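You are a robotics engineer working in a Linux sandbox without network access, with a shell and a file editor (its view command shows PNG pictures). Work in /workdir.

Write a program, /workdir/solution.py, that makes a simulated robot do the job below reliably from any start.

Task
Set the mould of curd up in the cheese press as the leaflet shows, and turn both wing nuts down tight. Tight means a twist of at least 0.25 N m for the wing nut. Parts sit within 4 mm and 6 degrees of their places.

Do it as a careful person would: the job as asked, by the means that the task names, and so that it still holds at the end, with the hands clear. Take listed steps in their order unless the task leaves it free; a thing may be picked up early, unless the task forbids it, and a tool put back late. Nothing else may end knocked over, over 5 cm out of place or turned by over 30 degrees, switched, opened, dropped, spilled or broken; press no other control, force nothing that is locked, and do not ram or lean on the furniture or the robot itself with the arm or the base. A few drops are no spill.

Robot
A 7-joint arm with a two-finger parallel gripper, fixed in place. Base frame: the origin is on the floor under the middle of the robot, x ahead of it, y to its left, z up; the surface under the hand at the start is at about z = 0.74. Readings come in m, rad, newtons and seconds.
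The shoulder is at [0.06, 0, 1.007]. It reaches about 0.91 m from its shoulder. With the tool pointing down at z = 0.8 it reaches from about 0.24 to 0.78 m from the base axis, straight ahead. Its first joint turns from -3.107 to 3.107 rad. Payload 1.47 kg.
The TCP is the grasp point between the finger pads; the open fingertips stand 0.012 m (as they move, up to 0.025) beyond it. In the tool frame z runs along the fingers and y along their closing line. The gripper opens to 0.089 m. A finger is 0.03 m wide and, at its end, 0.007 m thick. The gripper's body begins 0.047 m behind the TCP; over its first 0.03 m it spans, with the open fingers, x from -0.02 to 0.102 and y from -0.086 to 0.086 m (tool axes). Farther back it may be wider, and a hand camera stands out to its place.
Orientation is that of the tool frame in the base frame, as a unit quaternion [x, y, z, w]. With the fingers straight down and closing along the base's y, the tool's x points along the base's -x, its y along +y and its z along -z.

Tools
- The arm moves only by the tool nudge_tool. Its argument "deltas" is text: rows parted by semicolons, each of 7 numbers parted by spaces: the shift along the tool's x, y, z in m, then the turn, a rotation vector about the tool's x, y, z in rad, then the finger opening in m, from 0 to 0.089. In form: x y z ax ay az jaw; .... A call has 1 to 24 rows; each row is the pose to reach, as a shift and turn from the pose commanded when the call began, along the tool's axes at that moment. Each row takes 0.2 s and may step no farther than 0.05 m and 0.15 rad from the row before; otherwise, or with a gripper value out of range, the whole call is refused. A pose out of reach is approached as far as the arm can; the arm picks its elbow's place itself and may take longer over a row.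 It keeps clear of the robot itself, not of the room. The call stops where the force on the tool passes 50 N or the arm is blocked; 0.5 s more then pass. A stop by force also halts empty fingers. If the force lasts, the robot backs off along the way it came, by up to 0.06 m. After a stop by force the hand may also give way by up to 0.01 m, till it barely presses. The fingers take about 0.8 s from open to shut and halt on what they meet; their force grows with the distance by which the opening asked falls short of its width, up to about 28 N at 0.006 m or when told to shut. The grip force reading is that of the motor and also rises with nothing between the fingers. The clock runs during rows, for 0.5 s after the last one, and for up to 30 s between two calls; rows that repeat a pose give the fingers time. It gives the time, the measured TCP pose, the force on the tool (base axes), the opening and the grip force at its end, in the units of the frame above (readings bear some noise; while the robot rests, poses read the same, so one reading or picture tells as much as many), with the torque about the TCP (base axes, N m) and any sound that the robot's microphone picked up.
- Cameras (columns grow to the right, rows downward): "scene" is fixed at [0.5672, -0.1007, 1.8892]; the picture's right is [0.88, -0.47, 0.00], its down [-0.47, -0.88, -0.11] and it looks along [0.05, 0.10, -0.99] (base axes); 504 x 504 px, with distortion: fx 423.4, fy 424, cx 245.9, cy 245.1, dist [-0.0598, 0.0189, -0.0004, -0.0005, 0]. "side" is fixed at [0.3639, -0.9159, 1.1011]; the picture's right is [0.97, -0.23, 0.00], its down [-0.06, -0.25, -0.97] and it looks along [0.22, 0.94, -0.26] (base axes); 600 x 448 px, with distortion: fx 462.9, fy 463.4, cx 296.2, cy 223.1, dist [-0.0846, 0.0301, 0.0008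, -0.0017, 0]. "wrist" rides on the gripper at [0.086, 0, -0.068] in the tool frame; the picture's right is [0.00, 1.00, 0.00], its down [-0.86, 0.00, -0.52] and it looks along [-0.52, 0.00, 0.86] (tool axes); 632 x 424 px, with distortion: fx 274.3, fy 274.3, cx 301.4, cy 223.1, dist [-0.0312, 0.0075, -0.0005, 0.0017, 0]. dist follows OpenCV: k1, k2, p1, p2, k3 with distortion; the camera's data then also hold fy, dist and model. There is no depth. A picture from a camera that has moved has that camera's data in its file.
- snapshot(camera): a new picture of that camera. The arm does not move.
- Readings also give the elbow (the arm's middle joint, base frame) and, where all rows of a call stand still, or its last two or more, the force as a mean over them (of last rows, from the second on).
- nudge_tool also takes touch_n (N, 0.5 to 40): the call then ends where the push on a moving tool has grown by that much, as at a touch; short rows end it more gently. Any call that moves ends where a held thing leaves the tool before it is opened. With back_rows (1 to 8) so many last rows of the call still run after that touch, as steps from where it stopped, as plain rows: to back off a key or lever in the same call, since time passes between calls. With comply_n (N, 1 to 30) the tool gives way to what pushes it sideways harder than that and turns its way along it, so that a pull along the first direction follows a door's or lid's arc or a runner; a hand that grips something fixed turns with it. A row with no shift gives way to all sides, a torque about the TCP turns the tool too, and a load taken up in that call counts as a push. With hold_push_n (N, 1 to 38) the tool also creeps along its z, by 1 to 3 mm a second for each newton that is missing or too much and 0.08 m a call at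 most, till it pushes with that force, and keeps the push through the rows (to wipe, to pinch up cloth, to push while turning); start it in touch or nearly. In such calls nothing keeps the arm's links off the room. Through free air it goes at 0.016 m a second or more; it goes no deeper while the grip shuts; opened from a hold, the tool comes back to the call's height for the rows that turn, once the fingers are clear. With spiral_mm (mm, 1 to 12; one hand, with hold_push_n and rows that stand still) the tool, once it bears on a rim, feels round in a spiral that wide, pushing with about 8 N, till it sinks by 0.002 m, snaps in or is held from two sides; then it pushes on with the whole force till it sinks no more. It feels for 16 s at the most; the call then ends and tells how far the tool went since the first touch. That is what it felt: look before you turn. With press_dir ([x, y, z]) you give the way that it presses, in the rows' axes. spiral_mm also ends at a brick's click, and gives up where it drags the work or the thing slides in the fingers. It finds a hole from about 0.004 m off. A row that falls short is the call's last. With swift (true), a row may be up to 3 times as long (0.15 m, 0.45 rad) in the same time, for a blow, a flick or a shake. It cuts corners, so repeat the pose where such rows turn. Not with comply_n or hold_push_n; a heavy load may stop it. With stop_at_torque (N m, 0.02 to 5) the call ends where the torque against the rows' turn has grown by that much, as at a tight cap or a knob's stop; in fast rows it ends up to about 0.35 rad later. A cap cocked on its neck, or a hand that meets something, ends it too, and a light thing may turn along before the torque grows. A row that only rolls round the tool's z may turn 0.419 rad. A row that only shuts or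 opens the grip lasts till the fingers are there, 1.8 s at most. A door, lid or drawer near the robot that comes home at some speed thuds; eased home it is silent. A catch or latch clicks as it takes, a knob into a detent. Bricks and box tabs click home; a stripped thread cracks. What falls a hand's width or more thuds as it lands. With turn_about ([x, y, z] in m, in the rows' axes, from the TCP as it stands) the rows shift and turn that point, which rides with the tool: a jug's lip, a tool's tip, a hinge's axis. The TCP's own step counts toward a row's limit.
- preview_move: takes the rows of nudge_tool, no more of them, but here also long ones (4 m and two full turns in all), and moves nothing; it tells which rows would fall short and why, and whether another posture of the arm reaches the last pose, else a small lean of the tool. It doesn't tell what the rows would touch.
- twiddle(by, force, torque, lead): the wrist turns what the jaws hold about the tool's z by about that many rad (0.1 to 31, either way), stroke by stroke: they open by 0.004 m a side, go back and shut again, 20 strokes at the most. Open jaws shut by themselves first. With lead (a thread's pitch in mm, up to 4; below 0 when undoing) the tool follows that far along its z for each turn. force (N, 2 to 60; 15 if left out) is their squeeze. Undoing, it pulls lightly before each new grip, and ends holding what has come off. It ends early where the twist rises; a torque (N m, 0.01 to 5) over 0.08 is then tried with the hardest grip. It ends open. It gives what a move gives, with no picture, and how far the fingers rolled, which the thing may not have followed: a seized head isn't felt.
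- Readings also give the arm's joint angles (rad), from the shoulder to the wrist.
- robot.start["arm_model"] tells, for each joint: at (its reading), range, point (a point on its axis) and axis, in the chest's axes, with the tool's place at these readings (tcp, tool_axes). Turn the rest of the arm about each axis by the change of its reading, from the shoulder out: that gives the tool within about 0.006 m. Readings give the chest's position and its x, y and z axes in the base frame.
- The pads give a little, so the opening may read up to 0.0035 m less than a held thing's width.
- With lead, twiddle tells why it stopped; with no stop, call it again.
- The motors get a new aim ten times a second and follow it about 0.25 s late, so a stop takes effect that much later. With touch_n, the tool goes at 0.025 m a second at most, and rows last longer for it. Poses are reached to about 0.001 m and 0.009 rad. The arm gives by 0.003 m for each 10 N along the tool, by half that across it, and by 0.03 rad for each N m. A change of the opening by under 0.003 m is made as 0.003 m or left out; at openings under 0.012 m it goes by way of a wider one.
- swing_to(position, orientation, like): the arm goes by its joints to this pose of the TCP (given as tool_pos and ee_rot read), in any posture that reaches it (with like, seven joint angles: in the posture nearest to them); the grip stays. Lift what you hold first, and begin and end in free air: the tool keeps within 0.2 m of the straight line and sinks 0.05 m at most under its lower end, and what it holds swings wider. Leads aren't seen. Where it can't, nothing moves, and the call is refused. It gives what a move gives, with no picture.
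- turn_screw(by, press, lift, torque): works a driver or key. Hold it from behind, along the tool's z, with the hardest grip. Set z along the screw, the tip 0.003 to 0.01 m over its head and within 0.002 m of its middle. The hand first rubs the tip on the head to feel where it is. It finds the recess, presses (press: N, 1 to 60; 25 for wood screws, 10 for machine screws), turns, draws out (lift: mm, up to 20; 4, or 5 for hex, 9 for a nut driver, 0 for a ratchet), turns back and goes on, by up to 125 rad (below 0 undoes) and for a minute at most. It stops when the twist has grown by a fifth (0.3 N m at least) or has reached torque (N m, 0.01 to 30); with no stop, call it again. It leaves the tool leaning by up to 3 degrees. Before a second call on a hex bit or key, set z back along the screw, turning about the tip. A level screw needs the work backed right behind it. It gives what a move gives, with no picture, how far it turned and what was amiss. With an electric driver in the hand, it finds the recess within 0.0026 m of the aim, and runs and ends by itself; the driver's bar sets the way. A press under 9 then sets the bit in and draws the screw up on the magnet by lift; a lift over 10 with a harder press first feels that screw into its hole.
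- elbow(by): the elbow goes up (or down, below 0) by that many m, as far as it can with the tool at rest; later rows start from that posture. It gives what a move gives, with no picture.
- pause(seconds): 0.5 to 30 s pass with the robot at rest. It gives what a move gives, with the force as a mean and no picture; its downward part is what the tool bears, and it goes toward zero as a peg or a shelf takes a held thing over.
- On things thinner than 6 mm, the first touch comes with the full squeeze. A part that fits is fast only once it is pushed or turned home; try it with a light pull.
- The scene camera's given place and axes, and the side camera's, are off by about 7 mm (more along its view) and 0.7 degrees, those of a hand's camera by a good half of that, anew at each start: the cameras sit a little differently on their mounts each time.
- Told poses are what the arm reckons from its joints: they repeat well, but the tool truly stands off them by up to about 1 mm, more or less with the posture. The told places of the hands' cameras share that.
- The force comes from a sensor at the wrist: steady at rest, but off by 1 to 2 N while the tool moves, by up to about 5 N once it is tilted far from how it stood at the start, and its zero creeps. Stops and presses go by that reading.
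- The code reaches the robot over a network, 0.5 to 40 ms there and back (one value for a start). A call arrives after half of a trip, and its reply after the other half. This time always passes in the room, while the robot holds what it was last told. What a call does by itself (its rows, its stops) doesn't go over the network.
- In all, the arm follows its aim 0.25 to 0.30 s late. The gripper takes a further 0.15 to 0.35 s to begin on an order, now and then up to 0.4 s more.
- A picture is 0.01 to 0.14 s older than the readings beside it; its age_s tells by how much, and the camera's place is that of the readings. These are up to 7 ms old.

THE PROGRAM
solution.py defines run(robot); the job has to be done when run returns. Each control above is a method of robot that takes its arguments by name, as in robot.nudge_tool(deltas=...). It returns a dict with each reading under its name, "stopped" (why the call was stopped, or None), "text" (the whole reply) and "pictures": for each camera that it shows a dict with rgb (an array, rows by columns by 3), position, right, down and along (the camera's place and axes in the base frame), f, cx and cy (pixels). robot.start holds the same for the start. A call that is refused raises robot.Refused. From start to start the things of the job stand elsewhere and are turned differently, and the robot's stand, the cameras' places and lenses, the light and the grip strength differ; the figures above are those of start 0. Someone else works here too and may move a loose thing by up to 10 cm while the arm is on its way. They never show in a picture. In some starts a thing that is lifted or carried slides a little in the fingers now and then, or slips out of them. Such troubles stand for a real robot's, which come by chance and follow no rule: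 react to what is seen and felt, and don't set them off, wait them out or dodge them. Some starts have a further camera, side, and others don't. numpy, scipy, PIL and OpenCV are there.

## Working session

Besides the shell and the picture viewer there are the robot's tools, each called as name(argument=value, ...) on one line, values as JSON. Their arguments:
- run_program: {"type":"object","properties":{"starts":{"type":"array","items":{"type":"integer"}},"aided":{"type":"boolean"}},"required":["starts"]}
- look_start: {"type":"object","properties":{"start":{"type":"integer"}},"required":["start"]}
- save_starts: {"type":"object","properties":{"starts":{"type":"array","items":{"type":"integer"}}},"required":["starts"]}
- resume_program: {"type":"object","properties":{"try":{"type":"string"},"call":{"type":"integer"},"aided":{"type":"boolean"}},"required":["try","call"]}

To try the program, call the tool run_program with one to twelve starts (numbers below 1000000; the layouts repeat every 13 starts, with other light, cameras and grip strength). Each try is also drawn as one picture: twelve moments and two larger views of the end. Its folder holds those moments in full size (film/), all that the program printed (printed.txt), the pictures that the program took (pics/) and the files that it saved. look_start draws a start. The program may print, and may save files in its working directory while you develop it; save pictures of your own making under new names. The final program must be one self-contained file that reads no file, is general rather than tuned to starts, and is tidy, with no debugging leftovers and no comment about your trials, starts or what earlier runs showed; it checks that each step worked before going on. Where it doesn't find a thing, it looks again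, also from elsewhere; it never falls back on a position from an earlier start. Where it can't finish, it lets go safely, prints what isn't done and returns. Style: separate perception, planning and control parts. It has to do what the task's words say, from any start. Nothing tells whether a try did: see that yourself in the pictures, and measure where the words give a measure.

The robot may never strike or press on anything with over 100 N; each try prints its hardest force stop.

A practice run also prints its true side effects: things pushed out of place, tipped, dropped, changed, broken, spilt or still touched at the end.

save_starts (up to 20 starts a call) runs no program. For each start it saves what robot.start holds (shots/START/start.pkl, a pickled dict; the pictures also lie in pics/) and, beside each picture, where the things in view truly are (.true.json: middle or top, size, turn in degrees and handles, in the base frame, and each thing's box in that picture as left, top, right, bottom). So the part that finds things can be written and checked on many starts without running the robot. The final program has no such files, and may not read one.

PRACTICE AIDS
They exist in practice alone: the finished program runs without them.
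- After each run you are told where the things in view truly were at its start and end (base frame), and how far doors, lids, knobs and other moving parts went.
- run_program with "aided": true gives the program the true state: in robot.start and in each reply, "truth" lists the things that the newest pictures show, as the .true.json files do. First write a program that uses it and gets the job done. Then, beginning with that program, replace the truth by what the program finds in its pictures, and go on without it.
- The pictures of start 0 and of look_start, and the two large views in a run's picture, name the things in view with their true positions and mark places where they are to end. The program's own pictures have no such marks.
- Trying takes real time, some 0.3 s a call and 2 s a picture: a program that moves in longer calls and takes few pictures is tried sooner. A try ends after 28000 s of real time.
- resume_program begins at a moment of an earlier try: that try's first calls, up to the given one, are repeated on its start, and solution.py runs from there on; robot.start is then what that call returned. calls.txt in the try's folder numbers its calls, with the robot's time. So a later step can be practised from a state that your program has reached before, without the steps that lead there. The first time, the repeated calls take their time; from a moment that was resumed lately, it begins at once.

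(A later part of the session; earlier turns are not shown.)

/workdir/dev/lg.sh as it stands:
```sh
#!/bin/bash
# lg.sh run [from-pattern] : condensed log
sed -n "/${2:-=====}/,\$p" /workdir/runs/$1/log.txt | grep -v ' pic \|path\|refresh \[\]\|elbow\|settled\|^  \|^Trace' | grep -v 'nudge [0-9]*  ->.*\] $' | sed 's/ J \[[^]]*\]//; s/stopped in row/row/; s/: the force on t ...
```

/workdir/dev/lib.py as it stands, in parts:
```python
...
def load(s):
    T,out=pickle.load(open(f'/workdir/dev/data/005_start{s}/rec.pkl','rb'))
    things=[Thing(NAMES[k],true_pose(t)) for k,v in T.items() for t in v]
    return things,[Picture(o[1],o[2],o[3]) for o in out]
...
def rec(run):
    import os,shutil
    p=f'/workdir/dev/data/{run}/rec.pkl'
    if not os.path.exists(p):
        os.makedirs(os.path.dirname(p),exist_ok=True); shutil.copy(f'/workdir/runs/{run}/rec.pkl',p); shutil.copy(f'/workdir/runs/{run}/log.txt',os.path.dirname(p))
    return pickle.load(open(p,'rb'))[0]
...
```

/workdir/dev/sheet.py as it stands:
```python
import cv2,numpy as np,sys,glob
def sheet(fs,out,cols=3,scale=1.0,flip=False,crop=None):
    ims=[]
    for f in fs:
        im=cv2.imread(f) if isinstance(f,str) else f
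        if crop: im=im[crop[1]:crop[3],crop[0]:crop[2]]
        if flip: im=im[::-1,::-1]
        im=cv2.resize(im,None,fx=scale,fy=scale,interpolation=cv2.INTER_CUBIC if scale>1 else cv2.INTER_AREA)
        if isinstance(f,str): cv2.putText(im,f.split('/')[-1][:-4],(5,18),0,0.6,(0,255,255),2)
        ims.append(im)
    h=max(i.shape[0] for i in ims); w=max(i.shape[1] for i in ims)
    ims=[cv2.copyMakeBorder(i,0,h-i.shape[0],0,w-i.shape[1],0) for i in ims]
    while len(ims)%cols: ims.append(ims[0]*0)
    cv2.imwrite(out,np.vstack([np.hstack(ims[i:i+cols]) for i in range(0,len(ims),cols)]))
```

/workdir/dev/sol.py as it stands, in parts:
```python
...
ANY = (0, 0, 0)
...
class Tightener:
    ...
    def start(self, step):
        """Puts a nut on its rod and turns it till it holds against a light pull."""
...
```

View /workdir/start0/pics/000_scene.png

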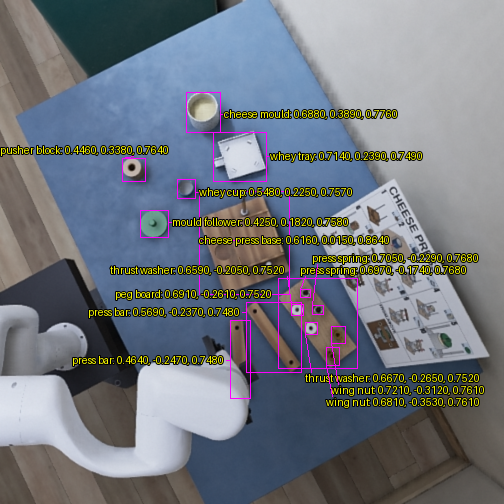

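```bash
cd /workdir/dev && ls ../runs/012_start3 && cat e7.py st2.py ls_pics.py && ./lg.sh 012_start3 ===== 170 | head -150
```

```text
calls.txt
film
film.png
log.txt
pics
printed.txt
rec.pkl
solution.py
# offline planning over all layouts
from lib import *
import glob,json
def world(s):
    st=pickle.load(open(f'/workdir/shots/{s}/start.pkl','rb'))
    if s in STARTS: things=load(s)[0]
    else:
        T={}
        for f in glob.glob(f'/workdir/shots/{s}/**/*.true.json',recursive=True):
            d=json.load(open(f)); d=d['things'] if isinstance(d,dict) else d
            for t in d: T[(t['name'],tuple(t['centre']))]=t
        things=[Thing(NAMES[t['name']],true_pose(t)) for t in T.values() if t['name'] in NAMES]
    sc=Scene(Eye(),0.74); sc.press=[t for t in things if t.shape is PRESS][0]; sc.loose=[t for t in things if t.shape is not PRESS]
    return Planner(Reach(st),sc),sc
if __name__=='__main__':
  for s in map(int,sys.argv[1:]):
    pl,sc=world(s); parts,nuts=leaflet_steps(); cur=None; print('start',s,len(sc.loose))
    for st in parts+nuts:
        seat,entry=seat_of(st,sc.press); g=GRIPS[st.shape]
        if not sc.stock(st.shape): print('  missing',st.shape.name); st.part=Thing(st.shape,seat); sc.seated.append(st.part); continue
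        th=min(sc.stock(st.shape),key=lambda t:length(t.place[:2])); t0=time.time()
        r=pl.grasp(th,g,seat,entry); t1=time.time()
        msg=f'  {st.shape.name:12s} '
        if r:
            a,b=r.taking(th),r.tool(seat,r.seat_turn); o=sc.things(th)
            msg+=f"lean {r.lean/DEG:.0f} tilt {np.arccos(-r.hold[2,2])/DEG:2.0f} roll {pl.reach.attitude(a)[1]:4.1f} {pl.reach.attitude(b)[1]:4.1f} spare {pl.reach.spare(a)*1e3:3.0f} {pl.reach.spare(raised(b,entry))*1e3:3.0f} room {pl.room(raised(a,.004),g.opening,o):.2f} {pl.room(raised(b,.004),g.opening,o):.2f} {t1-t0:.1f}s"
            h=raised(a,lift_for(st.shape)); L=Thing(st.shape,r.hold); e=pl.within_reach(raised(b,entry+0.025))
            for k,(p,q,gap,load_) in enumerate([(cur,h,g.opening,None),(h,e,g.width,L)]):
                if k: sc.loose.remove(th)
                if p is None: continue
                t0=time.time(); w=pl.path(p,q,gap,load_)
                if w is None: msg+=' NO PATH'; continue
                msg+=f" | path {length(np.diff([x[:3,3] for x in (p,*w)],axis=0)).sum():.2f} z{max(x[2,3] for x in w):.2f} room {min(pl.room(x,gap,sc.things(),load_) for x in pl.reach.through(p,w,0.01,0.1)):.2f} {time.time()-t0:.1f}s"
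            cur=raised(b,lift_for(st.shape))
        else: msg+='NO GRASP'; sc.loose.remove(th)
        print(msg); st.part=Thing(st.shape,seat); sc.seated.append(st.part)
# per-edge statistics over recorded pictures
from lib import *
import glob,itertools
def cases(shape,prefix='012'):
    for run in sorted(glob.glob(f'/workdir/dev/data/{prefix}_*')):
        R=rec(run.split('/')[-1])
        for i,r in enumerate(R):
            if r['step']!=shape.name or 'find' in r['stack']: continue
            kind={'pick':'hover','fetch':'grasp','seat':'held','start':'held','attempt':'seated'}.get(r['stack'][-2],'other')
            eye,pic,things,load=unpack(r)
            th=load or min([t for t in things if t.shape is shape],key=lambda t:length(t.place-pic.tool[:3,3]))
            yield f"{run.split('/')[-1].replace('_start','s')}:{i}",kind,eye,pic,th,[t for t in things if t is not th]
def stats(shape,comps):
    D={}
    for tag,kind,eye,pic,th,others in cases(shape):
        P,sh=eye.measure(shape,th.pose,[pic],others,reaches=(3,2)) if kind!='held' else (th.pose,0)
        tc=inverse(eye.camera(pic))@P; sc=[Thing(shape,tc),*eye._screens(pic,others)]
        for name,e in comps.items():
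            e=e(inverse(tc)[:3,3]) if callable(e) else e
            if not len(e): continue
            e=e[pic.shows(apply(tc,e[:,:3]),sc)]
            if len(e)<5: continue
            m=EdgeMatch(pic,e,tc,3); ok=m.weight>0
            D.setdefault(name,{}).setdefault(kind,[]).append((m.agrees(tc).mean(),np.median(-m.misses(tc)[ok]) if ok.any() else np.nan))
    for name,d in D.items(): print(f'{shape.name[-6:]:6s} {name:12s}',' '.join(f'{k} {np.mean(v,0)[0]:.2f}/{np.min(v,0)[0]:.2f} {np.nanmean(v,0)[1]:+.1f}' for k,v in sorted(d.items())))
if __name__=='__main__':
    stats(MOULD,{'rim':MOULD.outline[0],'rimANY':ring(.0411,.072,ANY),**{f'curd{z}':ring(.0379,z,ANY) for z in(.04,.042,.044)},'foot':MOULD.details[1],'fl':lambda e:flanks(*MOULD.sides[0],e)})
    stats(WASHER,{'top':WASHER.outline[0],'topANY':ring(.0151,.008,ANY),'hole':WASHER.outline[1],'holeANY':ring(.0053,.007,ANY,hole=True),'foot':ring(.015,0,ANY),'hfoot':ring(.0053,.001,ANY,hole=True)})
    stats(CUP,{'top':CUP.outline[0],'topANY':ring(.0205,.033,ANY),'out':ring(.0222,.033,ANY),'foot':CUP.details[0],'footANY':ring(.022,.001,ANY),'fl':lambda e:flanks(*CUP.sides[0],e),'flANY':lambda e:flanks(CUP.sides[0][0],ANY,e)})
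    stats(SPRING,{'top':SPRING.outline[0],'hole':SPRING.outline[1],'topANY':ring(.011,.0384,ANY),'foot':ring(.0112,.001,ANY),'fl':lambda e:flanks(*SPRING.sides[0],e)})
from lib import *
for run in sys.argv[1:]:
    R=rec(run.replace('s','_start')); print(run,' '.join(f"{i}:{(r['step'] or '')[-4:]}/{r['stack'][-2].strip('_')[:4]}" for i,r in enumerate(R)))
[15] ===== whey cup 105
[15] grasp whey cup tilt 0 lean 0 roll -0.0 spare 342 0.2s
[18] confirm whey cup True 0.74 d [-0.  0.  0.]  err[-0.7 -0.6 -0.8]
[22]     nudge 12 {'touch_n': 6} -> [391.1 192.3 771.2] F [0.1 0.4 0.1] M [-6.  1.  0.] gap 60.8 t 54 
[25] confirm whey cup True 0.68 d [-0.1  0.1  0. ]  err[-0.7 -0.4 -0.8]
[27] confirm whey cup True 0.68 d [ 0.2 -0.4  0. ]  err[-0.5  0.  -0.8]
[30] in_hand whey cup d [-1.1  0.   0.3] [-0.  -3.4 -0. ] 0.7
[30] in_hand whey cup d [-1.5 -0.1  0.6] [-0.  -3.4 -0. ] 0.55
[30] press True 0.69 d [ 0.  -0.5  0. ] -0.07  err[ 0.2 -0.7 -0.8] yaw -0.7
[32]     nudge 14 {'touch_n': 4} -> [502.4  84.5 786.2] F [0.1 0.1 0.1] M [0. 1. 0.] gap 44.4 t 66 STOP row 13 touch
[35] press True 0.61 d [0.3 0.7 0. ] 0.01  err[ 0.5 -0.1 -0.8] yaw -0.7
[35] confirm whey cup True 0.75 d [-0.  -0.2  0. ]  err[-0.4  0.3 -0.8]
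[35] seated whey cup [  0.3 -88.   15. ] r[ 0.   0.  90.1]
[35] ===== whey tray 126
[35] grasp whey tray tilt 15 lean 0 roll -0.5 spare 184 0.0s
[38] confirm whey tray True 0.84 d [0. 0. 0.]  err[-0.5  0.2 -0.5] yaw -0.1
[42]     nudge 11 {'touch_n': 6} -> [565.1 314.4 769.2] F [ 0.2  0.  -0.2] M [-1.  2.  0.] gap 39.6 t 80 
[47] confirm whey tray True 0.68 d [ 1.  -0.1  0. ]  err[ 0.5  0.1 -0.5] yaw -0.2
[49] confirm whey tray True 0.72 d [ 1.7 -1.2  0. ]  err[ 0.2  0.1 -0.5] yaw -0.6
[53] in_hand whey tray d [-0.4 -0.2  0.5] [-0.1 -0.  -0.2] 0.88
[53] in_hand whey tray d [-1.3 -1.   2.1] [ 0.  -0.3 -0.3] 0.93
[53] press True 0.65 d [-0.4  0.2  0. ] 0.06  err[ 0.1  0.1 -0.8] yaw -0.6
[56]     nudge 14 {'touch_n': 4} -> [514.4  88.  821. ] F [0.  0.3 0.1] M [-5.  7. -1.] gap 23.9 t 98 STOP row 12 touch
[59] press True 0.63 d [-0.2 -0.3  0. ] 0.03  err[-0.2 -0.2 -0.8] yaw -0.6
[59] confirm whey tray True 0.58 d [-0.1  0.3  0. ]  err[-0.3 -0.3 -0.2] yaw -0.2
[59] seated whey tray [-0.3  0.5 52.3] r[0.  0.  0.3]
[59] ===== mould 154
[59] grasp mould tilt 45 lean 0 roll 0.1 spare 136 0.9s
[62] confirm mould True 0.78 d [0. 0. 0.]  err[-0.6 -0.2 -0.3]
[67]     nudge 15 {'touch_n': 6} -> [636.2 453.3 793.4] F [ 0.2  0.3 -0.4] M [-1. -2. -1.] gap 88.8 t 115 
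[71] confirm mould True 0.49 d [0.1 0.2 0. ]  err[-0.5  0.  -0.3]
[73] confirm mould True 0.48 d [0.4 0.1 0. ]  err[-0.3  0.  -0.3]
[77] in_hand mould d [-6.8 -0.  -8.6] [  0.  -11.6   0. ] 0.74
[77] in_hand mould d [-7.1 -0.  -9.1] [  0.  -12.5   0. ] 0.71
[77] press True 0.93 d [0.6 1.1 0. ] 0.00  err[ 0.5  0.9 -0.8] yaw -0.6
[81]     nudge 18 {'touch_n': 4} -> [585.7 108.5 849.5] F [ 0.3  0.2 -2.5] M [ 0. -2. -2.] gap 81.6 t 135 STOP row 17 touch
[84] press True 0.67 d [-1.1  0.5  0. ] 0.06  err[-0.6  1.4 -0.8] yaw -0.5
[84] confirm mould True 0.81 d [0.6 0.7 0. ]  err[-0.   1.1 -0.2]
[84] seated mould [-0.5  0.8 56.1] r[ 0.   0.  89.9]
[84] ===== follower 187
[84] grasp follower tilt 0 lean 0 roll -0.0 spare 228 0.5s
[87] confirm follower True 0.82 d [-0. -0.  0.]  err[-0.4 -0.2 -0.3]
[92]     nudge 12 {'touch_n': 6} -> [403.  359.  779.2] F [ 0.   0.3 -0.3] M [-5.  0. -1.] gap 32.3 t 151 
[96] confirm follower True 0.94 d [ 0.4 -0.1  0. ]  err[ 0.1 -0.3 -0.3]
[98] confirm follower True 0.92 d [ 0.7 -0.2  0. ]  err[ 0.3 -0.4 -0.3]
[101] in_hand follower d [ 0.2 -0.  -0.3] [ 0.  -0.1  0. ] 0.95
[101] in_hand follower d [ 0.5 -0.5 -0.1] [ 0.   0.2 -0. ] 0.69
[101] press True 0.63 d [ 1.6 -1.3  0. ] -0.04  err[ 0.9  0.  -0.8] yaw -0.6
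[106]     nudge 24 {'touch_n': 4} -> [588.3 109.4 878.5] F [ 0.2 -0.1 -1.1] M [0. 2. 0.] gap 18.1 t 170 
[107]     nudge 24 {'touch_n': 4} -> [588.1 109.2 877.3] F [-0.1  0.  -0.1] M [-5.  5. -1.] gap 18.1 t 172 STOP row 5 touch
[110] press True 0.65 d [-0.9  0.1  0. ] -0.02  err[ 0.   0.1 -0.8] yaw -0.6
[110] confirm follower True 0.69 d [1.1 0.5 0. ]  err[-0.4  0.4 -0.2]
[110] seated follower [-0.8  1.9 98.1] r[ 0.  0. 75.]
[110] ===== pusher block 217
[112]     swing 1  -> [ 570.5  105.9 1088.5] F [ 0.   0.1 -0.4] M [-1. -3. -1.] gap 32.1 t 180 
[112] grasp pusher block tilt 5 lean 0 roll 0.0 spare 80 0.5s
[115] confirm pusher block True 0.97 d [0. 0. 0.]  err[-0.3 -0.1 -0.3]
[120]     nudge 12 {'touch_n': 6} -> [537.6 462.9 789.8] F [ 0.2  0.1 -0.5] M [-1.  2.  0.] gap 65.9 t 192 
[124] confirm pusher block True 0.98 d [ 0.1 -0.3  0. ]  err[-0.2 -0.4 -0.3]
[126] confirm pusher block True 0.92 d [0.2 0.7 0. ]  err[-0.1  0.7 -0.3]
[130] in_hand pusher block d [-0.3  0.   0.2] [ 0.  -0.3  0. ] 0.94
[130] in_hand pusher block d [ 0.1 -0.2 -0.1] [ 0.  -0.2  0. ] 0.77
[130] press True 0.8 d [ 1.  -0.1  0. ] 0.08  err[ 1.   0.  -0.8] yaw -0.5
[132]     nudge 20 {'touch_n': 4} -> [589.4 108.  900.3] F [0.  0.3 0.2] M [-4.  2.  0.] gap 50.0 t 210 STOP row 19 touch
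[135] press True 0.88 d [-0.8 -0.   0. ] -0.12  err[ 0.2  0.1 -0.8] yaw -0.6
[135] confirm pusher block True 0.88 d [ 0.5 -0.4  0. ]  err[-0.4  0.3 -0.3]
[135] seated pusher block [ -0.5   2.7 110. ] r[  0.    0.  149.9]
[135] ===== press bar 247
[135] grasp press bar tilt 0 lean 0 roll -1.4 spare 288 0.2s
[139] confirm press bar True 0.96 d [-0.  0.  0.]  err[-0.1  0.  -0.3] yaw 0.3
[144]     nudge 10 {'touch_n': 6} -> [ 462.4 -172.9  766. ] F [-0.1  0.  -0.2] M [-1. -1. -1.] gap 50.0 t 228 
[147] confirm press bar True 0.98 d [-0.3 -0.2  0. ]  err[-0.4 -0.2 -0.3] yaw 0.3
[149] confirm press bar True 0.95 d [-0.  -0.3  0. ]  err[-0.1 -0.3 -0.3] yaw 0.1
[152] in_hand press bar d [-0.1 -0.   0.2] [ 0.  -0.1 -0. ] 0.95
[152] in_hand press bar d [-0.6  0.1  0.4] [-0.  -0.2  0.1] 0.75
[152] press True 0.96 d [0.9 0.2 0. ] 0.04  err[ 1.1  0.3 -0.8] yaw -0.6
[156]     nudge 24 {'touch_n': 4} -> [ 594.5   85.1 1012. ] F [-0.6 -0.1 -1.5] M [ 1.  1. -4.] gap 34.0 t 242 STOP row 7 touch
[157]     nudge 3 {'hold_push_n': 3, 'spiral_mm': 3} -> [594.4  84.6 932.4] F [-0.1  0.2 -0.9] M [-6. -2.  0.] gap 34.0 t 254 
[157]       TEXT clock: 254.5 | tool_pos: [0.5944, 0.0846, 0.9324] | ee_rot: [0.797, -0.604, 0.001, 0.001] | force: [-0.1, 0.2, -0.9] | mean force: [-0.22, 0.02, -1.09] |
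[158]     nudge 9 {'touch_n': 4} -> [594.4  84.6 924.3] F [-0.1  0.2 -0.8] M [-4. -2. -1.] gap 34.0 t 257 
[161] press True 0.88 d [-1.  -0.4  0. ] -0.03  err[ 0.1 -0.  -0.8] yaw -0.6
[161] confirm press bar True 0.63 d [0.9 0.9 0. ]  err[-0.3  0.5 -0.2] yaw -0.4
[161] seated press bar [ -0.3   0.8 158.1] r[0.  0.  0.2]
[161] ===== spring 288
[161] grasp spring tilt 20 lean 0 roll -0.1 spare 138 0.9s
[164] confirm spring True 0.74 d [-0.  0.  0.]  err[-0.2 -0.5 -0.3]
[169]     nudge 12 {'touch_n': 6} -> [719.6 -92.9 794.6] F [ 0.1  0.  -0.2] M [0. 0. 0.] gap 37.9 t 274 
[174] confirm spring True 0.5 d [ 0.7 -0.2  0. ]  err[ 0.5 -0.7 -0.3]
[176] confirm spring True 0.54 d [ 0.6 -0.7  0. ]  err[ 0.3 -0.3 -0.3]
[179] in_hand spring d [-1.2  0.   0.7] [ 0.  -0.7  0. ] 0.58
[179] in_hand spring d [-0.3 -0.2  3.6] [0.  6.1 0.1] 0.66
[179] press True 0.79 d [-0.3  0.3  0. ] 0.02  err[-0.2  0.3 -0.8] yaw -0.6
[181]     nudge 24 {'touch_n': 4} -> [558.7 185.1 967.7] F [-0.3 -0.2 -0.8] M [ 2. -7.  1.] gap 22.8 t 291 
[182]     nudge 5 {'touch_n': 4} -> [558.9 185.1 960.4] F [ 0.2 -0.1 -0.4] M [ 3. -3.  1.] gap 22.8 t 293 
[185] press True 0.77 d [-0.2 -0.4  0. ] -0.07  err[-0.4 -0.1 -0.8] yaw -0.7
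[185] confirm spring True 0.77 d [-0.3  1.   0. ]  err[ 0.7  0.2 -0.4]
[185] seated spring [-82.4  -0.4 173.9] r[ 0.   0.  89.9]
[185] ===== spring 318
[185] grasp spring tilt 20 lean 0 roll -0.0 spare 118 1.0s
[187] confirm spring True 0.69 d [-0. -0.  0.]  err[ 0.5 -0.1 -0.3]
[192]     nudge 12 {'touch_n': 6} -> [ 730.2 -147.   795.5] F [ 0.   0.2 -0.3] M [-4. -1. -1.] gap 38.8 t 308 
[197] confirm spring True 0.6 d [ 0.  -0.4  0. ]  err[ 0.5 -0.5 -0.3]
[199] confirm spring True 0.57 d [ 0.1 -0.6  0. ]  err[ 0.5  0.2 -0.3]
[202] in_hand spring d [-0.6 -0.1  0.3] [-0.  -0.4 -0. ] 0.53
[202] in_hand spring d [ 1.  -0.2 -4.5] [ 0.  -1.8  0. ] 0.57
[202] press True 0.84 d [0.7 0.5 0. ] 0.05  err[ 0.3  0.4 -0.8] yaw -0.6
[207]     nudge 24 {'touch_n': 4} -> [603.4  29.7 967.5] F [ 0.4  0.1 -0.8] M [-2.  2. -2.] gap 22.8 t 327 
[208]     nudge 5 {'touch_n': 4} -> [602.9  29.6 960.3] F [ 0.4  0.1 -0.1] M [-2.  2. -1.] gap 22.8 t 329 
[211] press True 0.8 d [-0.1 -0.4  0. ] 0.04  err[ 0.2 -0.  -0.8] yaw -0.6
[211] confirm spring True 0.75 d [-0.1  0.4  0. ]  err[ 0.2  0.4 -0.5]
[211] seated spring [ 81.5   0.2 173.8] r[ 0.   0.  75.1]
[211] ===== press bar 352
[211] grasp press bar tilt 0 lean 0 roll -1.3 spare 156 0.1s
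[214] confirm press bar True 0.92 d [-0.  0.  0.]  err[-0.4  0.  -0.3] yaw -0.6
[218]     nudge 10 {'touch_n': 6} -> [ 592.2 -200.8  766.3] F [ 0.1  0.3 -0.5] M [-4.  2. -1.] gap 50.0 t 344 
[220] confirm press bar True 0.99 d [0. 0. 0.]  err[-0.4  0.1 -0.3] yaw -0.6
[222] confirm press bar True 0.97 d [-0.7  0.1  0. ]  err[-0.1  0.1 -0.3] yaw -0.6
[225] in_hand press bar d [-0.1 -0.   0.2] [ 0.  -0.1  0. ] 0.98
[225] in_hand press bar d [-0.2 -0.4  0.2] [-0.  -0.2  0.1] 0.68
[225] press True 0.96 d [1.  0.2 0. ] -0.03  err[ 1.2  0.1 -0.8] yaw -0.6
[230]     nudge 19 {'touch_n': 4} -> [594.7  83.7 980.4] F [-0.1 -0.2  0.3] M [0. 2. 0.] gap 34.0 t 361 
[233] press True 0.85 d [-1.6 -0.3  0. ] -0.00  err[-0.4 -0.2 -0.8] yaw -0.6
[233] confirm press bar True 0.62 d [1.4 0.  0. ]  err[-0.3 -0.6 -0.3] yaw -0.6
[233] seated press bar [  0.7   1.1 214. ] r[0. 0. 0.]
[233] ===== washer 384
[233] grasp washer tilt 0 lean 0 roll -0.1 spare 84 0.5s
[236] confirm washer True 0.96 d [ 0. -0.  0.]  err[ 0.4 -0.1 -0.3]
[239]     nudge 9 {'touch_n': 6} -> [ 688.3 -127.4  773.9] F [ 0.1 -0.2 -0.2] M [3. 1. 0.] gap 42.0 t 373 
[244] confirm washer True 0.97 d [-0.2  0.   0. ]  err[ 0.2 -0.1 -0.3]
[246] confirm washer True 0.9 d [-0.3 -0.8  0. ]  err[ 0.1  0.1 -0.3]
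[249] in_hand washer d [-0.2  0.   0.1] [ 0.  -0.3 -0. ] 0.9
[249] in_hand washer d [-0.2 -0.1 -0. ] [ 0.  -0.3  0. ] 0.61
[249] press True 0.59 d [0.7 0.3 0. ] 0.05  err[ 0.2  0.1 -0.8] yaw -0.6
[254]     nudge 15 {'touch_n': 4} -> [565.  187.9 994.9] F [ 0.2 -0.1  0.1] M [0. 2. 0.] gap 30.0 t 392 
[257] press True 0.63 d [-0.2  0.1  0. ] 0.05  err[ 0.   0.2 -0.8] yaw -0.5
[257] confirm washer True 0.85 d [0.2 0.6 0. ]  err[-0.1 -0.2 -0.5]
[257] seated washer [-82.6   0.1 229.8] r[ 0.   0.  90.4]
[257] ===== washer 415
[257] grasp washer tilt 0 lean 0 roll 0.0 spare 58 0.5s
[259] refresh [('peg board', array([ 0.1, -3.3,  0. ]), ' err[ 0.6 -0.5 -8.3] yaw 0.3'), ('washer', array([-0.6, -3.3,  0. ]), ' err[-0.7 -0.3 -0.3]'), ('wing nut', array
[259] confirm washer True 0.95 d [ 0. -0.  0.]  err[-0.7 -0.3 -0.3]
[262]     nudge 9 {'touch_n': 6} -> [ 700.2 -189.3  773.4] F [ 0.1  0.  -0.1] M [-1.  1.  1.] gap 42.0 t 404 
[267] confirm washer True 0.99 d [0.3 0.4 0. ]  err[-0.4  0.1 -0.3]
[269] confirm washer True 0.88 d [0.2 0.  0. ]  err[-0.5 -0.3 -0.3]
[272] in_hand washer d [-0.4  0.   0.4] [ 0.  -0.4 -0. ] 0.88
[272] in_hand washer d [-0.5  0.1 -0. ] [-0.  -0.3 -0. ] 0.62
[272] press True 0.67 d [ 0.4 -0.4  0. ] 0.05  err[ 0.4 -0.2 -0.8] yaw -0.5
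[277]     nudge 15 {'touch_n': 4} -> [609.9  29.5 995.4] F [ 0.4  0.2 -0.2] M [-3.  5.  1.] gap 30.0 t 422 
[280] press True 0.68 d [-0.1  0.1  0. ] -0.05  err[ 0.3 -0.1 -0.8] yaw -0.5
[280] confirm washer True 0.87 d [ 0.2 -0.1  0. ]  err[ 0.6  0.5 -0.4]
```

```bash
cd /workdir/dev && ./lg.sh 012_start3 '===== wing' 150 | head -90; for s in 0 1 4 10 11 12; do echo "--- $s"; grep -n -B3 -A6 'left the tool' ../runs/012_start$s/log.txt | grep -v 'path\| pic ' | sed 's/ J \[[^]]*\]//' | cut -c1-210 | grep 'left the tool\|look\|FIND'; done
```

```text
[280] ===== wing nut 444
[280] grasp wing nut tilt 0 lean 0 roll -1.0 spare 10 0.0s
[283] confirm wing nut True 0.82 d [-0. -0.  0.]  err[ 0.2  0.4 -0.3] yaw 0.2
[287]     nudge 12 {'touch_n': 6} -> [ 717.9 -276.4  774.7] F [ 0.2 -0.1 -0.2] M [2. 3. 0.] gap 36.8 t 435 
[292] confirm wing nut True 0.79 d [-0.2  0.3  0. ]  err[-0.   0.7 -0.3] yaw 0.3
[294] confirm wing nut True 0.85 d [-0.3 -0.1  0. ]  err[-0.1  0.3 -1.3] yaw 0.5
[298] in_hand wing nut d [ 0.8 -0.  -0.8] [-0.  -0.9 -0. ] 0.86
[298] in_hand wing nut d [-1.3 -0.4  1.2] [-0.  -1.2  0.5] 0.64
[298] press True 0.69 d [-0.8 -0.1  0. ] -0.00  err[-0.5 -0.1 -0.8] yaw -0.5
[303]     nudge 20 {'touch_n': 4} -> [ 564.8  187.  1013.3] F [ 0.6  1.  -2.3] M [5. 3. 0.] gap 20.9 t 457 STOP row 11 touch
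[304]     nudge 23 {'hold_push_n': 3} -> [ 564.5  187.1 1012.2] F [-0.1  0.2  2.4] M [1. 7. 2.] gap 20.9 t 462 
[305]     nudge 11 {'touch_n': 6} -> [ 564.5  187.1 1012.2] F [-0.2  0.  -1.7] M [-1.  8. -3.] gap 20.9 t 464 STOP row 10 touch
[306] seated wing nut [-82.4  -0.2 244.1] r[-0.1  0.1  4.7]
[309]     nudge 23 {'stop_at_torque': 0.45} -> [ 564.3  187.6 1011.8] F [ 2.2  2.6 -0.4] M [1. 7. 5.] gap 20.9 t 478 
[310] stroke -0.082 twist 0.0 z 996.6
[313]     nudge 23 {'stop_at_torque': 0.45} -> [ 564.3  187.3 1010.5] F [ 2.3  2.4 -0.3] M [-4.  7.  4.] gap 20.9 t 491 
[314] stroke -0.082 twist 0.0 z 995.8
[317]     nudge 23 {'stop_at_torque': 0.45} -> [ 564.1  187.3 1009.5] F [ 2.2  2.8 -0.5] M [-1.  9.  4.] gap 20.9 t 504 
[318] stroke -0.082 twist 0.0 z 995.1
[321]     nudge 23 {'stop_at_torque': 0.45} -> [ 564.1  187.6 1009. ] F [ 1.7  3.1 -0.4] M [7. 5. 4.] gap 20.9 t 517 
[322] stroke -0.082 twist 0.0 z 994.3
[325]     nudge 23 {'stop_at_torque': 0.45} -> [ 564.1  187.5 1008.5] F [1.1 2.3 2. ] M [-1.  3.  5.] gap 20.9 t 531 
[326] stroke -0.082 twist 0.0 z 993.6
[329]     nudge 23 {'stop_at_torque': 0.45} -> [ 564.1  187.3 1007.2] F [ 0.4  2.4 -0.7] M [4. 2. 5.] gap 20.9 t 544 
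[330] stroke -0.082 twist 0.0 z 992.8
[333]     nudge 23 {'stop_at_torque': 0.45} -> [ 563.8  187.3 1006.7] F [ 1.9  2.4 -0.3] M [1. 5. 4.] gap 20.9 t 558 
[334] stroke -0.082 twist 0.0 z 992.1
[336] press True 0.83 d [-0.5  0.   0. ] 0.05  err[-1.  -0.1 -0.8] yaw -0.5
[336] ===== wing nut 698
[336] grasp wing nut tilt 0 lean 6 roll -1.1 spare 14 0.0s
[339] confirm wing nut True 0.84 d [0. 0. 0.]  err[-0.5  0.5 -0.3] yaw 0.2
[344]     nudge 12 {'touch_n': 6} -> [ 753.4 -233.9  776. ] F [ 0.1 -0.1 -0.1] M [1. 2. 1.] gap 37.2 t 573 
[349] confirm wing nut True 0.78 d [-1. -1.  0.]  err[-1.5 -0.5 -0.3] yaw 0.5
[351] confirm wing nut True 0.69 d [-0.3  1.1  0. ]  err[-0.2  1.5 -2.3] yaw 0.1 TILT 7
[355] in_hand wing nut d [ 3.1 -0.1 -3.2] [ 0.  -2.2 -0.2] 0.85
[355] in_hand wing nut d [-0.1 -0.3  0.1] [-0.  -1.9  0.3] 0.45
[355] press True 0.81 d [0.8 0.1 0. ] 0.01  err[-0.2 -0.1 -0.8] yaw -0.5
[360]     nudge 20 {'touch_n': 4} -> [ 608.6   29.9 1012.1] F [0.6 0.1 0.1] M [-2.  1. -1.] gap 20.4 t 593 STOP row 15 touch
[361]     nudge 23 {'hold_push_n': 3} -> [ 608.5   29.  1011.5] F [-0.4 -1.4  2.7] M [1. 2. 4.] gap 20.4 t 599 
[362]     nudge 11 {'touch_n': 6} -> [ 608.5   29.  1011.5] F [ 0.4 -1.1 -0.5] M [-2.  6. -3.] gap 20.4 t 601 STOP row 10 touch
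[363] seated wing nut [ 81.2  -0.4 243.9] r[ -0.1  -0.2 -12.7]
[366]     nudge 23 {'stop_at_torque': 0.45} -> [ 608.6   29.1 1010.6] F [-1.4 -2.3  0.1] M [-5.  1.  3.] gap 20.4 t 615 
[367] stroke 0.082 twist 0.0 z 996.4
[370]     nudge 23 {'stop_at_torque': 0.45} -> [ 608.6   28.6 1009.8] F [-0.8 -2.6 -0.2] M [3. 2. 5.] gap 20.4 t 628 
[371] stroke 0.082 twist 0.0 z 995.7
[374]     nudge 23 {'stop_at_torque': 0.45} -> [ 608.5   29.1 1009.1] F [-0.6 -1.9 -0.4] M [-9.  8.  5.] gap 20.4 t 642 
[375] stroke 0.082 twist 0.0 z 994.9
[378]     nudge 23 {'stop_at_torque': 0.45} -> [ 608.5   28.8 1008.2] F [-1.2 -2.1 -0.3] M [-2.  0.  3.] gap 20.4 t 655 
[379] stroke 0.082 twist 0.0 z 994.2
[382]     nudge 23 {'stop_at_torque': 0.45} -> [ 608.3   28.8 1007.1] F [-0.6 -2.2 -0.3] M [-3.  2.  4.] gap 20.4 t 668 
[383] stroke 0.082 twist 0.0 z 993.4
[386]     nudge 23 {'stop_at_torque': 0.45} -> [ 608.6   29.  1006.9] F [-1.1 -1.8 -0.5] M [-4. -2.  0.] gap 20.4 t 682 
[387] stroke 0.082 twist 0.0 z 992.7
[390]     nudge 23 {'stop_at_torque': 0.45} -> [ 608.8   29.  1005.9] F [-1.5 -2.2  0. ] M [ 0. -4.  0.] gap 20.4 t 695 
[391] stroke 0.082 twist 0.0 z 991.9
[393] press True 0.74 d [-0.7  0.3  0. ] 0.03  err[ 0.1  0.2 -0.8] yaw -0.4
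[402]     nudge 23 {'stop_at_torque': 0.45} -> [ 563.8  187.4 1005.8] F [ 0.2  0.1 -0.5] M [-2.  3. -1.] gap 20.4 t 716 
[403] stroke -0.082 twist 0.0 z 991.3
[406]     nudge 23 {'stop_at_torque': 0.45} -> [ 563.8  187.2 1005.4] F [-0.2  0.2 -0.3] M [ 1. -1.  1.] gap 20.4 t 729 
[407] stroke -0.082 twist 0.0 z 990.6
[409] press True 0.84 d [0.4 0.  0. ] 0.04  err[ 0.4  0.2 -0.8] yaw -0.4
[418]     nudge 23 {'stop_at_torque': 0.45} -> [ 608.5   30.1 1005.1] F [ 1.2  2.1 -0.5] M [1. 2. 5.] gap 20.4 t 749 
[419] stroke 0.082 twist 0.0 z 991.2
[422]     nudge 23 {'stop_at_torque': 0.45} -> [ 608.6   29.3 1004.8] F [ 0.2  0.1 -0.3] M [-3.  3.  5.] gap 20.4 t 762 
[423] stroke 0.082 twist 0.0 z 990.4
[425] press True 0.74 d [ 0.1 -0.6  0. ] -0.01  err[ 0.5 -0.4 -0.8] yaw -0.4
[434]     nudge 23 {'stop_at_torque': 0.45} -> [ 564.1  187.2 1004.3] F [-0.2  0.  -0.3] M [ 2.  0. 17.] gap 21.1 t 783 STOP row 21: the torque grew b
[436] stroke -0.082 twist 0.5 z 989.9
[438] press True 0.85 d [-0.6  0.3  0. ] -0.03  err[-0.1 -0.1 -0.8] yaw -0.4
[446]     nudge 23 {'stop_at_torque': 0.45} -> [ 608.5   29.4 1004.3] F [ 0.7  1.2 -0.2] M [-3. -1. 39.] gap 20.9 t 802 STOP row 17: the torque grew b
[448] stroke 0.082 twist 0.51 z 989.9
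[450] press True 0.55 d [0.2 0.6 0. ] -0.09  err[ 0.2  0.4 -0.8] yaw -0.5
[459]     nudge 24 {'stop_at_torque': 0.45} -> [ 564.9  187.9 1003.8] F [ 4.1  0.1 -0.6] M [ 0. -3. 35.] gap 20.9 t 820 STOP row 2: the torque grew by
[461] stroke -0.082 twist 0.35 z 989.9
[463] press False 0.3 d [0. 0. 0.] 0.00  err[ 1.2 -0.6 -0.8] yaw 1.5
[472]     nudge 8 {'stop_at_torque': 0.45} -> [ 605.7   28.5 1004.4] F [-4.  -0.6  0. ] M [-9.  3. 70.] gap 22.4 t 838 STOP row 3: the torque grew by 
[474] stroke 0.082 twist 0.88 z 989.9
[476] press False 0.2 d [0. 0. 0.] 0.00  err[ 0.2 -1.6 -0.8] yaw 3.5
[478] look [('wing nut', [0.604, 0.029, 0.991], 0), ('wing nut', [0.569, 0.189, 0.99], 0)]
[478] cpu 33 real 1245
--- 0
130:[80]     nudge 21  -> [629.7 243.1 886. ] F [0.  0.4 0.1] M [-5.  2. -4.] gap 71.7 t 124 STOP stopped in row 8: the held thing left the tool; the commande heard: thud
131:[80] MISHAP the arm was stopped on its way (stopped in row 8: the held thing left the tool; the commanded pose is now the measured one)
134-[82] FIND mould [628.9 243.  832.7]
395:[255]     nudge 16  -> [611.5 232.9 856. ] F [0.2 0.2 0.1] M [-2.  3. -1.] gap 41.1 t 382 STOP stopped in row 1: the held thing left the tool; the commande
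396:[255] MISHAP the arm was stopped on its way (stopped in row 1: the held thing left the tool; the commanded pose is now the measured one)
399-[257] FIND pusher block [612.7 233.5 806. ]
--- 1
128:[78]     nudge 20  -> [624.4 157.  886.1] F [-1.7  0.1 -0.8] M [ -3. -29.  -3.] gap 71.6 t 124 STOP stopped in row 11: the held thing left the tool; the command heard: thud
129:[78] MISHAP the arm was stopped on its way (stopped in row 11: the held thing left the tool; the commanded pose is now the measured one)
132-[80] FIND mould [622.7 157.5 832.7]
--- 4
51:[29]     nudge 12  -> [545.7   1.6 833. ] F [-0.1  0.   0. ] M [-1. -1.  0.] gap 33.2 t 62 STOP stopped in row 11: the held thing left the tool; the command
52:[29] MISHAP the arm was stopped on its way (stopped in row 11: the held thing left the tool; the commanded pose is now the measured one)
55-[31] FIND whey cup [545.4   1.4 800.9]
80:[46]     nudge 5  -> [518.7   8.8 836.8] F [0.5 0.2 0.1] M [-3.  7.  0.] gap 36.0 t 81 STOP stopped in row 5: the held thing left the tool; the commande
84-[48] FIND whey cup [518.9   8.7 804.8]
--- 10
54:[32]     nudge 14  -> [515.3  34.5 848. ] F [ 0.1  0.1 -0.1] M [-3.  1. -2.] gap 34.9 t 61 STOP stopped in row 11: the held thing left the tool; the command
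55:[32] MISHAP the arm was stopped on its way (stopped in row 11: the held thing left the tool; the commanded pose is now the measured one)
58-[34] FIND whey cup [516.1  34.4 817.1]
157:[95]     nudge 6  -> [803.3 320.1 875.4] F [1.3 0.6 0.3] M [-9. 15.  2.] gap 71.0 t 137 STOP stopped in row 6: the held thing left the tool; the commande
161-[97] FIND mould [804.1 320.9 821.8]
565:[358]     nudge 24  -> [ 691.4   52.5 1035.9] F [ 0.   0.  -0.7] M [-1. -1. -1.] gap 13.1 t 498 STOP stopped in row 7: the held thing left the tool; the commande
566:[358] MISHAP the arm was stopped on its way (stopped in row 7: the held thing left the tool; the commanded pose is now the measured one)
569-[360] FIND wing nut [ 692.    52.3 1007.3]
--- 11
326:[205]     nudge 15  -> [ 643.1 -203.5 1036.9] F [ 0.1 -0.3  0.1] M [4. 3. 1.] gap 11.8 t 306 STOP stopped in row 11: the held thing left the tool; the command heard: thud
327:[205] MISHAP the arm was stopped on its way (stopped in row 11: the held thing left the tool; the commanded pose is now the measured one)
330-[207] FIND spring [ 648.2 -205.2  989.5]
--- 12
241:[149]     nudge 21  -> [ 405.2 -220.3  907.7] F [-0.1  0.1 -0.1] M [ 0. -3.  0.] gap 26.4 t 219 STOP stopped in row 7: the held thing left the tool; the commande
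242:[149] MISHAP the arm was stopped on its way (stopped in row 7: the held thing left the tool; the commanded pose is now the measured one)
245-[151] FIND press bar [ 411.5 -196.5  881.4]
729:[468]     nudge 24  -> [ 646.3 -291.2  991.7] F [0.4 0.1 0.4] M [-2.  6.  0.] gap 11.2 t 758 STOP stopped in row 22: the held thing left the tool; the command heard: thud
730:[468] MISHAP the arm was stopped on its way (stopped in row 22: the held thing left the tool; the commanded pose is now the measured one)
733-[470] FIND wing nut [ 646.8 -291.6  964. ]
```

```bash
cd /workdir/dev
python3 - <<'EOF'
from lib import *
R=rec('012_start11'); print([t for t in R[45]['truth'] if 'spring' in t['name']])
R=rec('012_start12'); print([t for t in R[89]['truth'] if 'nut' in t['name']])
st=pickle.load(open('/workdir/shots/0/start.pkl','rb')); print({k:np.array(v) if k!='note' else v for k,v in st['arm_model'].items()})
EOF
sed -n '/===== mould/,/===== pusher/p' ../runs/012_start2/log.txt | grep ' J ' | sed 's/ F .* J / J /' | cut -c1-130 | head -40
```

```text
[{'name': 'press spring', 'centre': [0.702, 0.034, 0.934], 'size': [0.023, 0.023, 0.04], 'yaw': -72.0, 'tilt': 0, 'foot_top_z': [0.914, 0.954]}, {'name': 'press spring', 'centre': [0.74, -0.195, 0.752], 'size': [0.023, 0.023, 0.04], 'yaw': -122.0, 'tilt': 90, 'foot_top_z': [0.738, 0.765]}]
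[{'name': 'wing nut', 'centre': [0.702, -0.424, 0.751], 'size': [0.052, 0.021, 0.027], 'yaw': -64.0, 'tilt': 90, 'foot_top_z': [0.733, 0.769]}, {'name': 'wing nut', 'centre': [0.721, -0.024, 0.992], 'size': [0.052, 0.021, 0.027], 'yaw': 87.0, 'tilt': 0, 'foot_top_z': [0.979, 1.006]}]
{'at': array([-0.54, -0.07,  0.04,  1.88,  0.  ,  1.33,  2.63]), 'range': array([[-3.05,  3.05],
       [-2.02,  2.06],
       [-3.05,  3.05],
       [-0.05,  3.16],
       [-3.05,  3.05],
       [-1.66,  3.11],
       [-3.05,  3.05]]), 'point': array([[ 0.06,  0.  ,  0.  ],
       [ 0.06,  0.  ,  0.  ],
       [ 0.04,  0.01,  0.29],
       [ 0.09, -0.01,  0.3 ],
       [ 0.39, -0.18,  0.29],
       [ 0.39, -0.18,  0.29],
       [ 0.46, -0.22,  0.19]]), 'axis': array([[ 0.  ,  0.  ,  1.  ],
       [ 0.52,  0.86,  0.  ],
       [-0.06,  0.04,  1.  ],
       [ 0.49,  0.87, -0.  ],
       [ 0.85, -0.47, -0.24],
       [ 0.49,  0.87,  0.  ],
       [ 0.  ,  0.  , -1.  ]]), 'slides': array([False, False, False, False, False, False, False]), 'tcp': array([ 0.46, -0.22,  0.04]), 'tool_axes': array([[-1.,  0., -0.],
       [ 0.,  1.,  0.],
       [ 0.,  0., -1.]])}
[59]     nudge 17  -> [678.6 477.7 874. ] J [ 0.5  0.8  0.2  1.5  0.   0.1 -0.2] 
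[60]     nudge 1  -> [678.1 477.3 873.2] J [ 0.5  0.8  0.2  1.5  0.   0.1 -0.2] 
[62]     nudge 4  -> [678.1 477.4 844. ] J [ 0.5  0.9  0.2  1.5  0.   0.  -0.2] 
[63]     nudge 1  -> [678.9 477.8 843.7] J [ 0.5  0.9  0.2  1.5  0.   0.  -0.2] 
[64]     nudge 1  -> [678.7 477.8 843.3] J [ 0.5  0.9  0.2  1.5  0.   0.  -0.2] 
[65]     nudge 1  -> [679.3 477.  843.3] J [ 0.5  0.9  0.2  1.5  0.   0.  -0.2] 
[66]     nudge 15 {'touch_n': 6} -> [679.5 476.9 793.3] J [ 0.5  1.   0.2  1.4  0.  -0.1 -0.2] 
[67]     nudge 1  -> [679.6 477.  793.7] J [ 0.5  1.   0.2  1.4  0.  -0.1 -0.2] 
[68]     nudge 1  -> [679.6 476.9 793.6] J [ 0.5  1.   0.2  1.4  0.  -0.1 -0.2] 
[69]     nudge 1  -> [679.4 477.  793.4] J [ 0.5  1.   0.2  1.4 -0.  -0.1 -0.2] 
[70]     nudge 1  -> [678.6 478.1 793.2] J [ 0.5  1.   0.2  1.4 -0.  -0.1 -0.2] 
[72]     nudge 1  -> [678.8 477.8 793.5] J [ 0.5  1.   0.2  1.4 -0.  -0.1 -0.2] 
[74]     nudge 6  -> [679.2 477.7 872.9] J [ 0.5  0.8  0.2  1.5  0.   0.1 -0.2] 
[75]     nudge 24  -> [608.8  88.6 887.2] J [-0.2  0.2  0.3  2.5 -0.4 -0.3  0.1] 
[76]     nudge 2  -> [647.9  98.4 886.9] J [-0.2  0.3  0.3  2.3 -0.3 -0.3  0.1] 
[78]     nudge 3  -> [646.9  98.1 865.1] J [-0.1  0.4  0.2  2.3 -0.3 -0.3  0.1] 
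[79]     nudge 1  -> [647.   98.3 865.4] J [-0.1  0.4  0.2  2.3 -0.3 -0.3  0.1] 
[80]     nudge 18 {'touch_n': 4} -> [647.4  98.6 849.5] J [-0.1  0.4  0.2  2.3 -0.2 -0.4  0. ] STOP stopped in row 17: the force o
[81]     nudge 1  -> [647.5  98.6 849.7] J [-0.1  0.4  0.2  2.3 -0.2 -0.4  0. ] 
[82]     nudge 6  -> [646.6  98.4 929.9] J [-0.4  0.2  0.5  2.3 -0.4 -0.1  0.2] 
[84]     nudge 15  -> [407.7 335.5 839.9] J [-1.7 -1.   1.9  1.5 -2.1 -1.3  2.4] 
[85]     nudge 1  -> [408.  335.8 840.3] J [-1.7 -1.   1.9  1.5 -2.1 -1.3  2.4] 
[87]     nudge 4  -> [408.5 335.5 809.9] J [-1.7 -1.1  1.9  1.5 -2.1 -1.3  2.4] 
[88]     nudge 1  -> [408.5 335.2 810.1] J [-1.7 -1.1  1.9  1.5 -2.1 -1.3  2.4] 
[89]     nudge 1  -> [408.6 335.1 811. ] J [-1.7 -1.1  1.9  1.5 -2.1 -1.3  2.4] 
[90]     nudge 12 {'touch_n': 6} -> [407.7 334.8 778.8] J [-1.7 -1.1  2.   1.6 -2.1 -1.2  2.4] 
[91]     nudge 1  -> [407.7 334.8 779.1] J [-1.7 -1.1  2.   1.6 -2.1 -1.2  2.4] 
[92]     nudge 1  -> [409.2 335.2 779.4] J [-1.7 -1.1  2.   1.6 -2.1 -1.2  2.4] 
[93]     nudge 1  -> [408.  335.1 779.2] J [-1.8 -1.1  2.   1.6 -2.1 -1.2  2.4] 
[94]     nudge 1  -> [408.4 334.4 779.2] J [-1.7 -1.1  2.   1.6 -2.1 -1.2  2.4] 
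[96]     nudge 1  -> [407.9 334.9 779. ] J [-1.7 -1.1  2.   1.6 -2.1 -1.2  2.4] 
[98]     nudge 5  -> [408.2 334.9 841.3] J [-1.7 -1.1  1.9  1.5 -2.1 -1.3  2.4] 
[99]     nudge 21  -> [604.3  87.1 931.6] J [-2.8 -1.2  2.1  0.5 -2.3 -1.7  3. ] 
[100]     nudge 1  -> [604.2  87.1 931.5] J [-2.8 -1.2  2.1  0.5 -2.3 -1.7  3. ] 
[101]     nudge 18  -> [541.9 304.8 846.3] J [-2.4 -1.4  2.   0.4 -2.  -1.6  3.1] 
```

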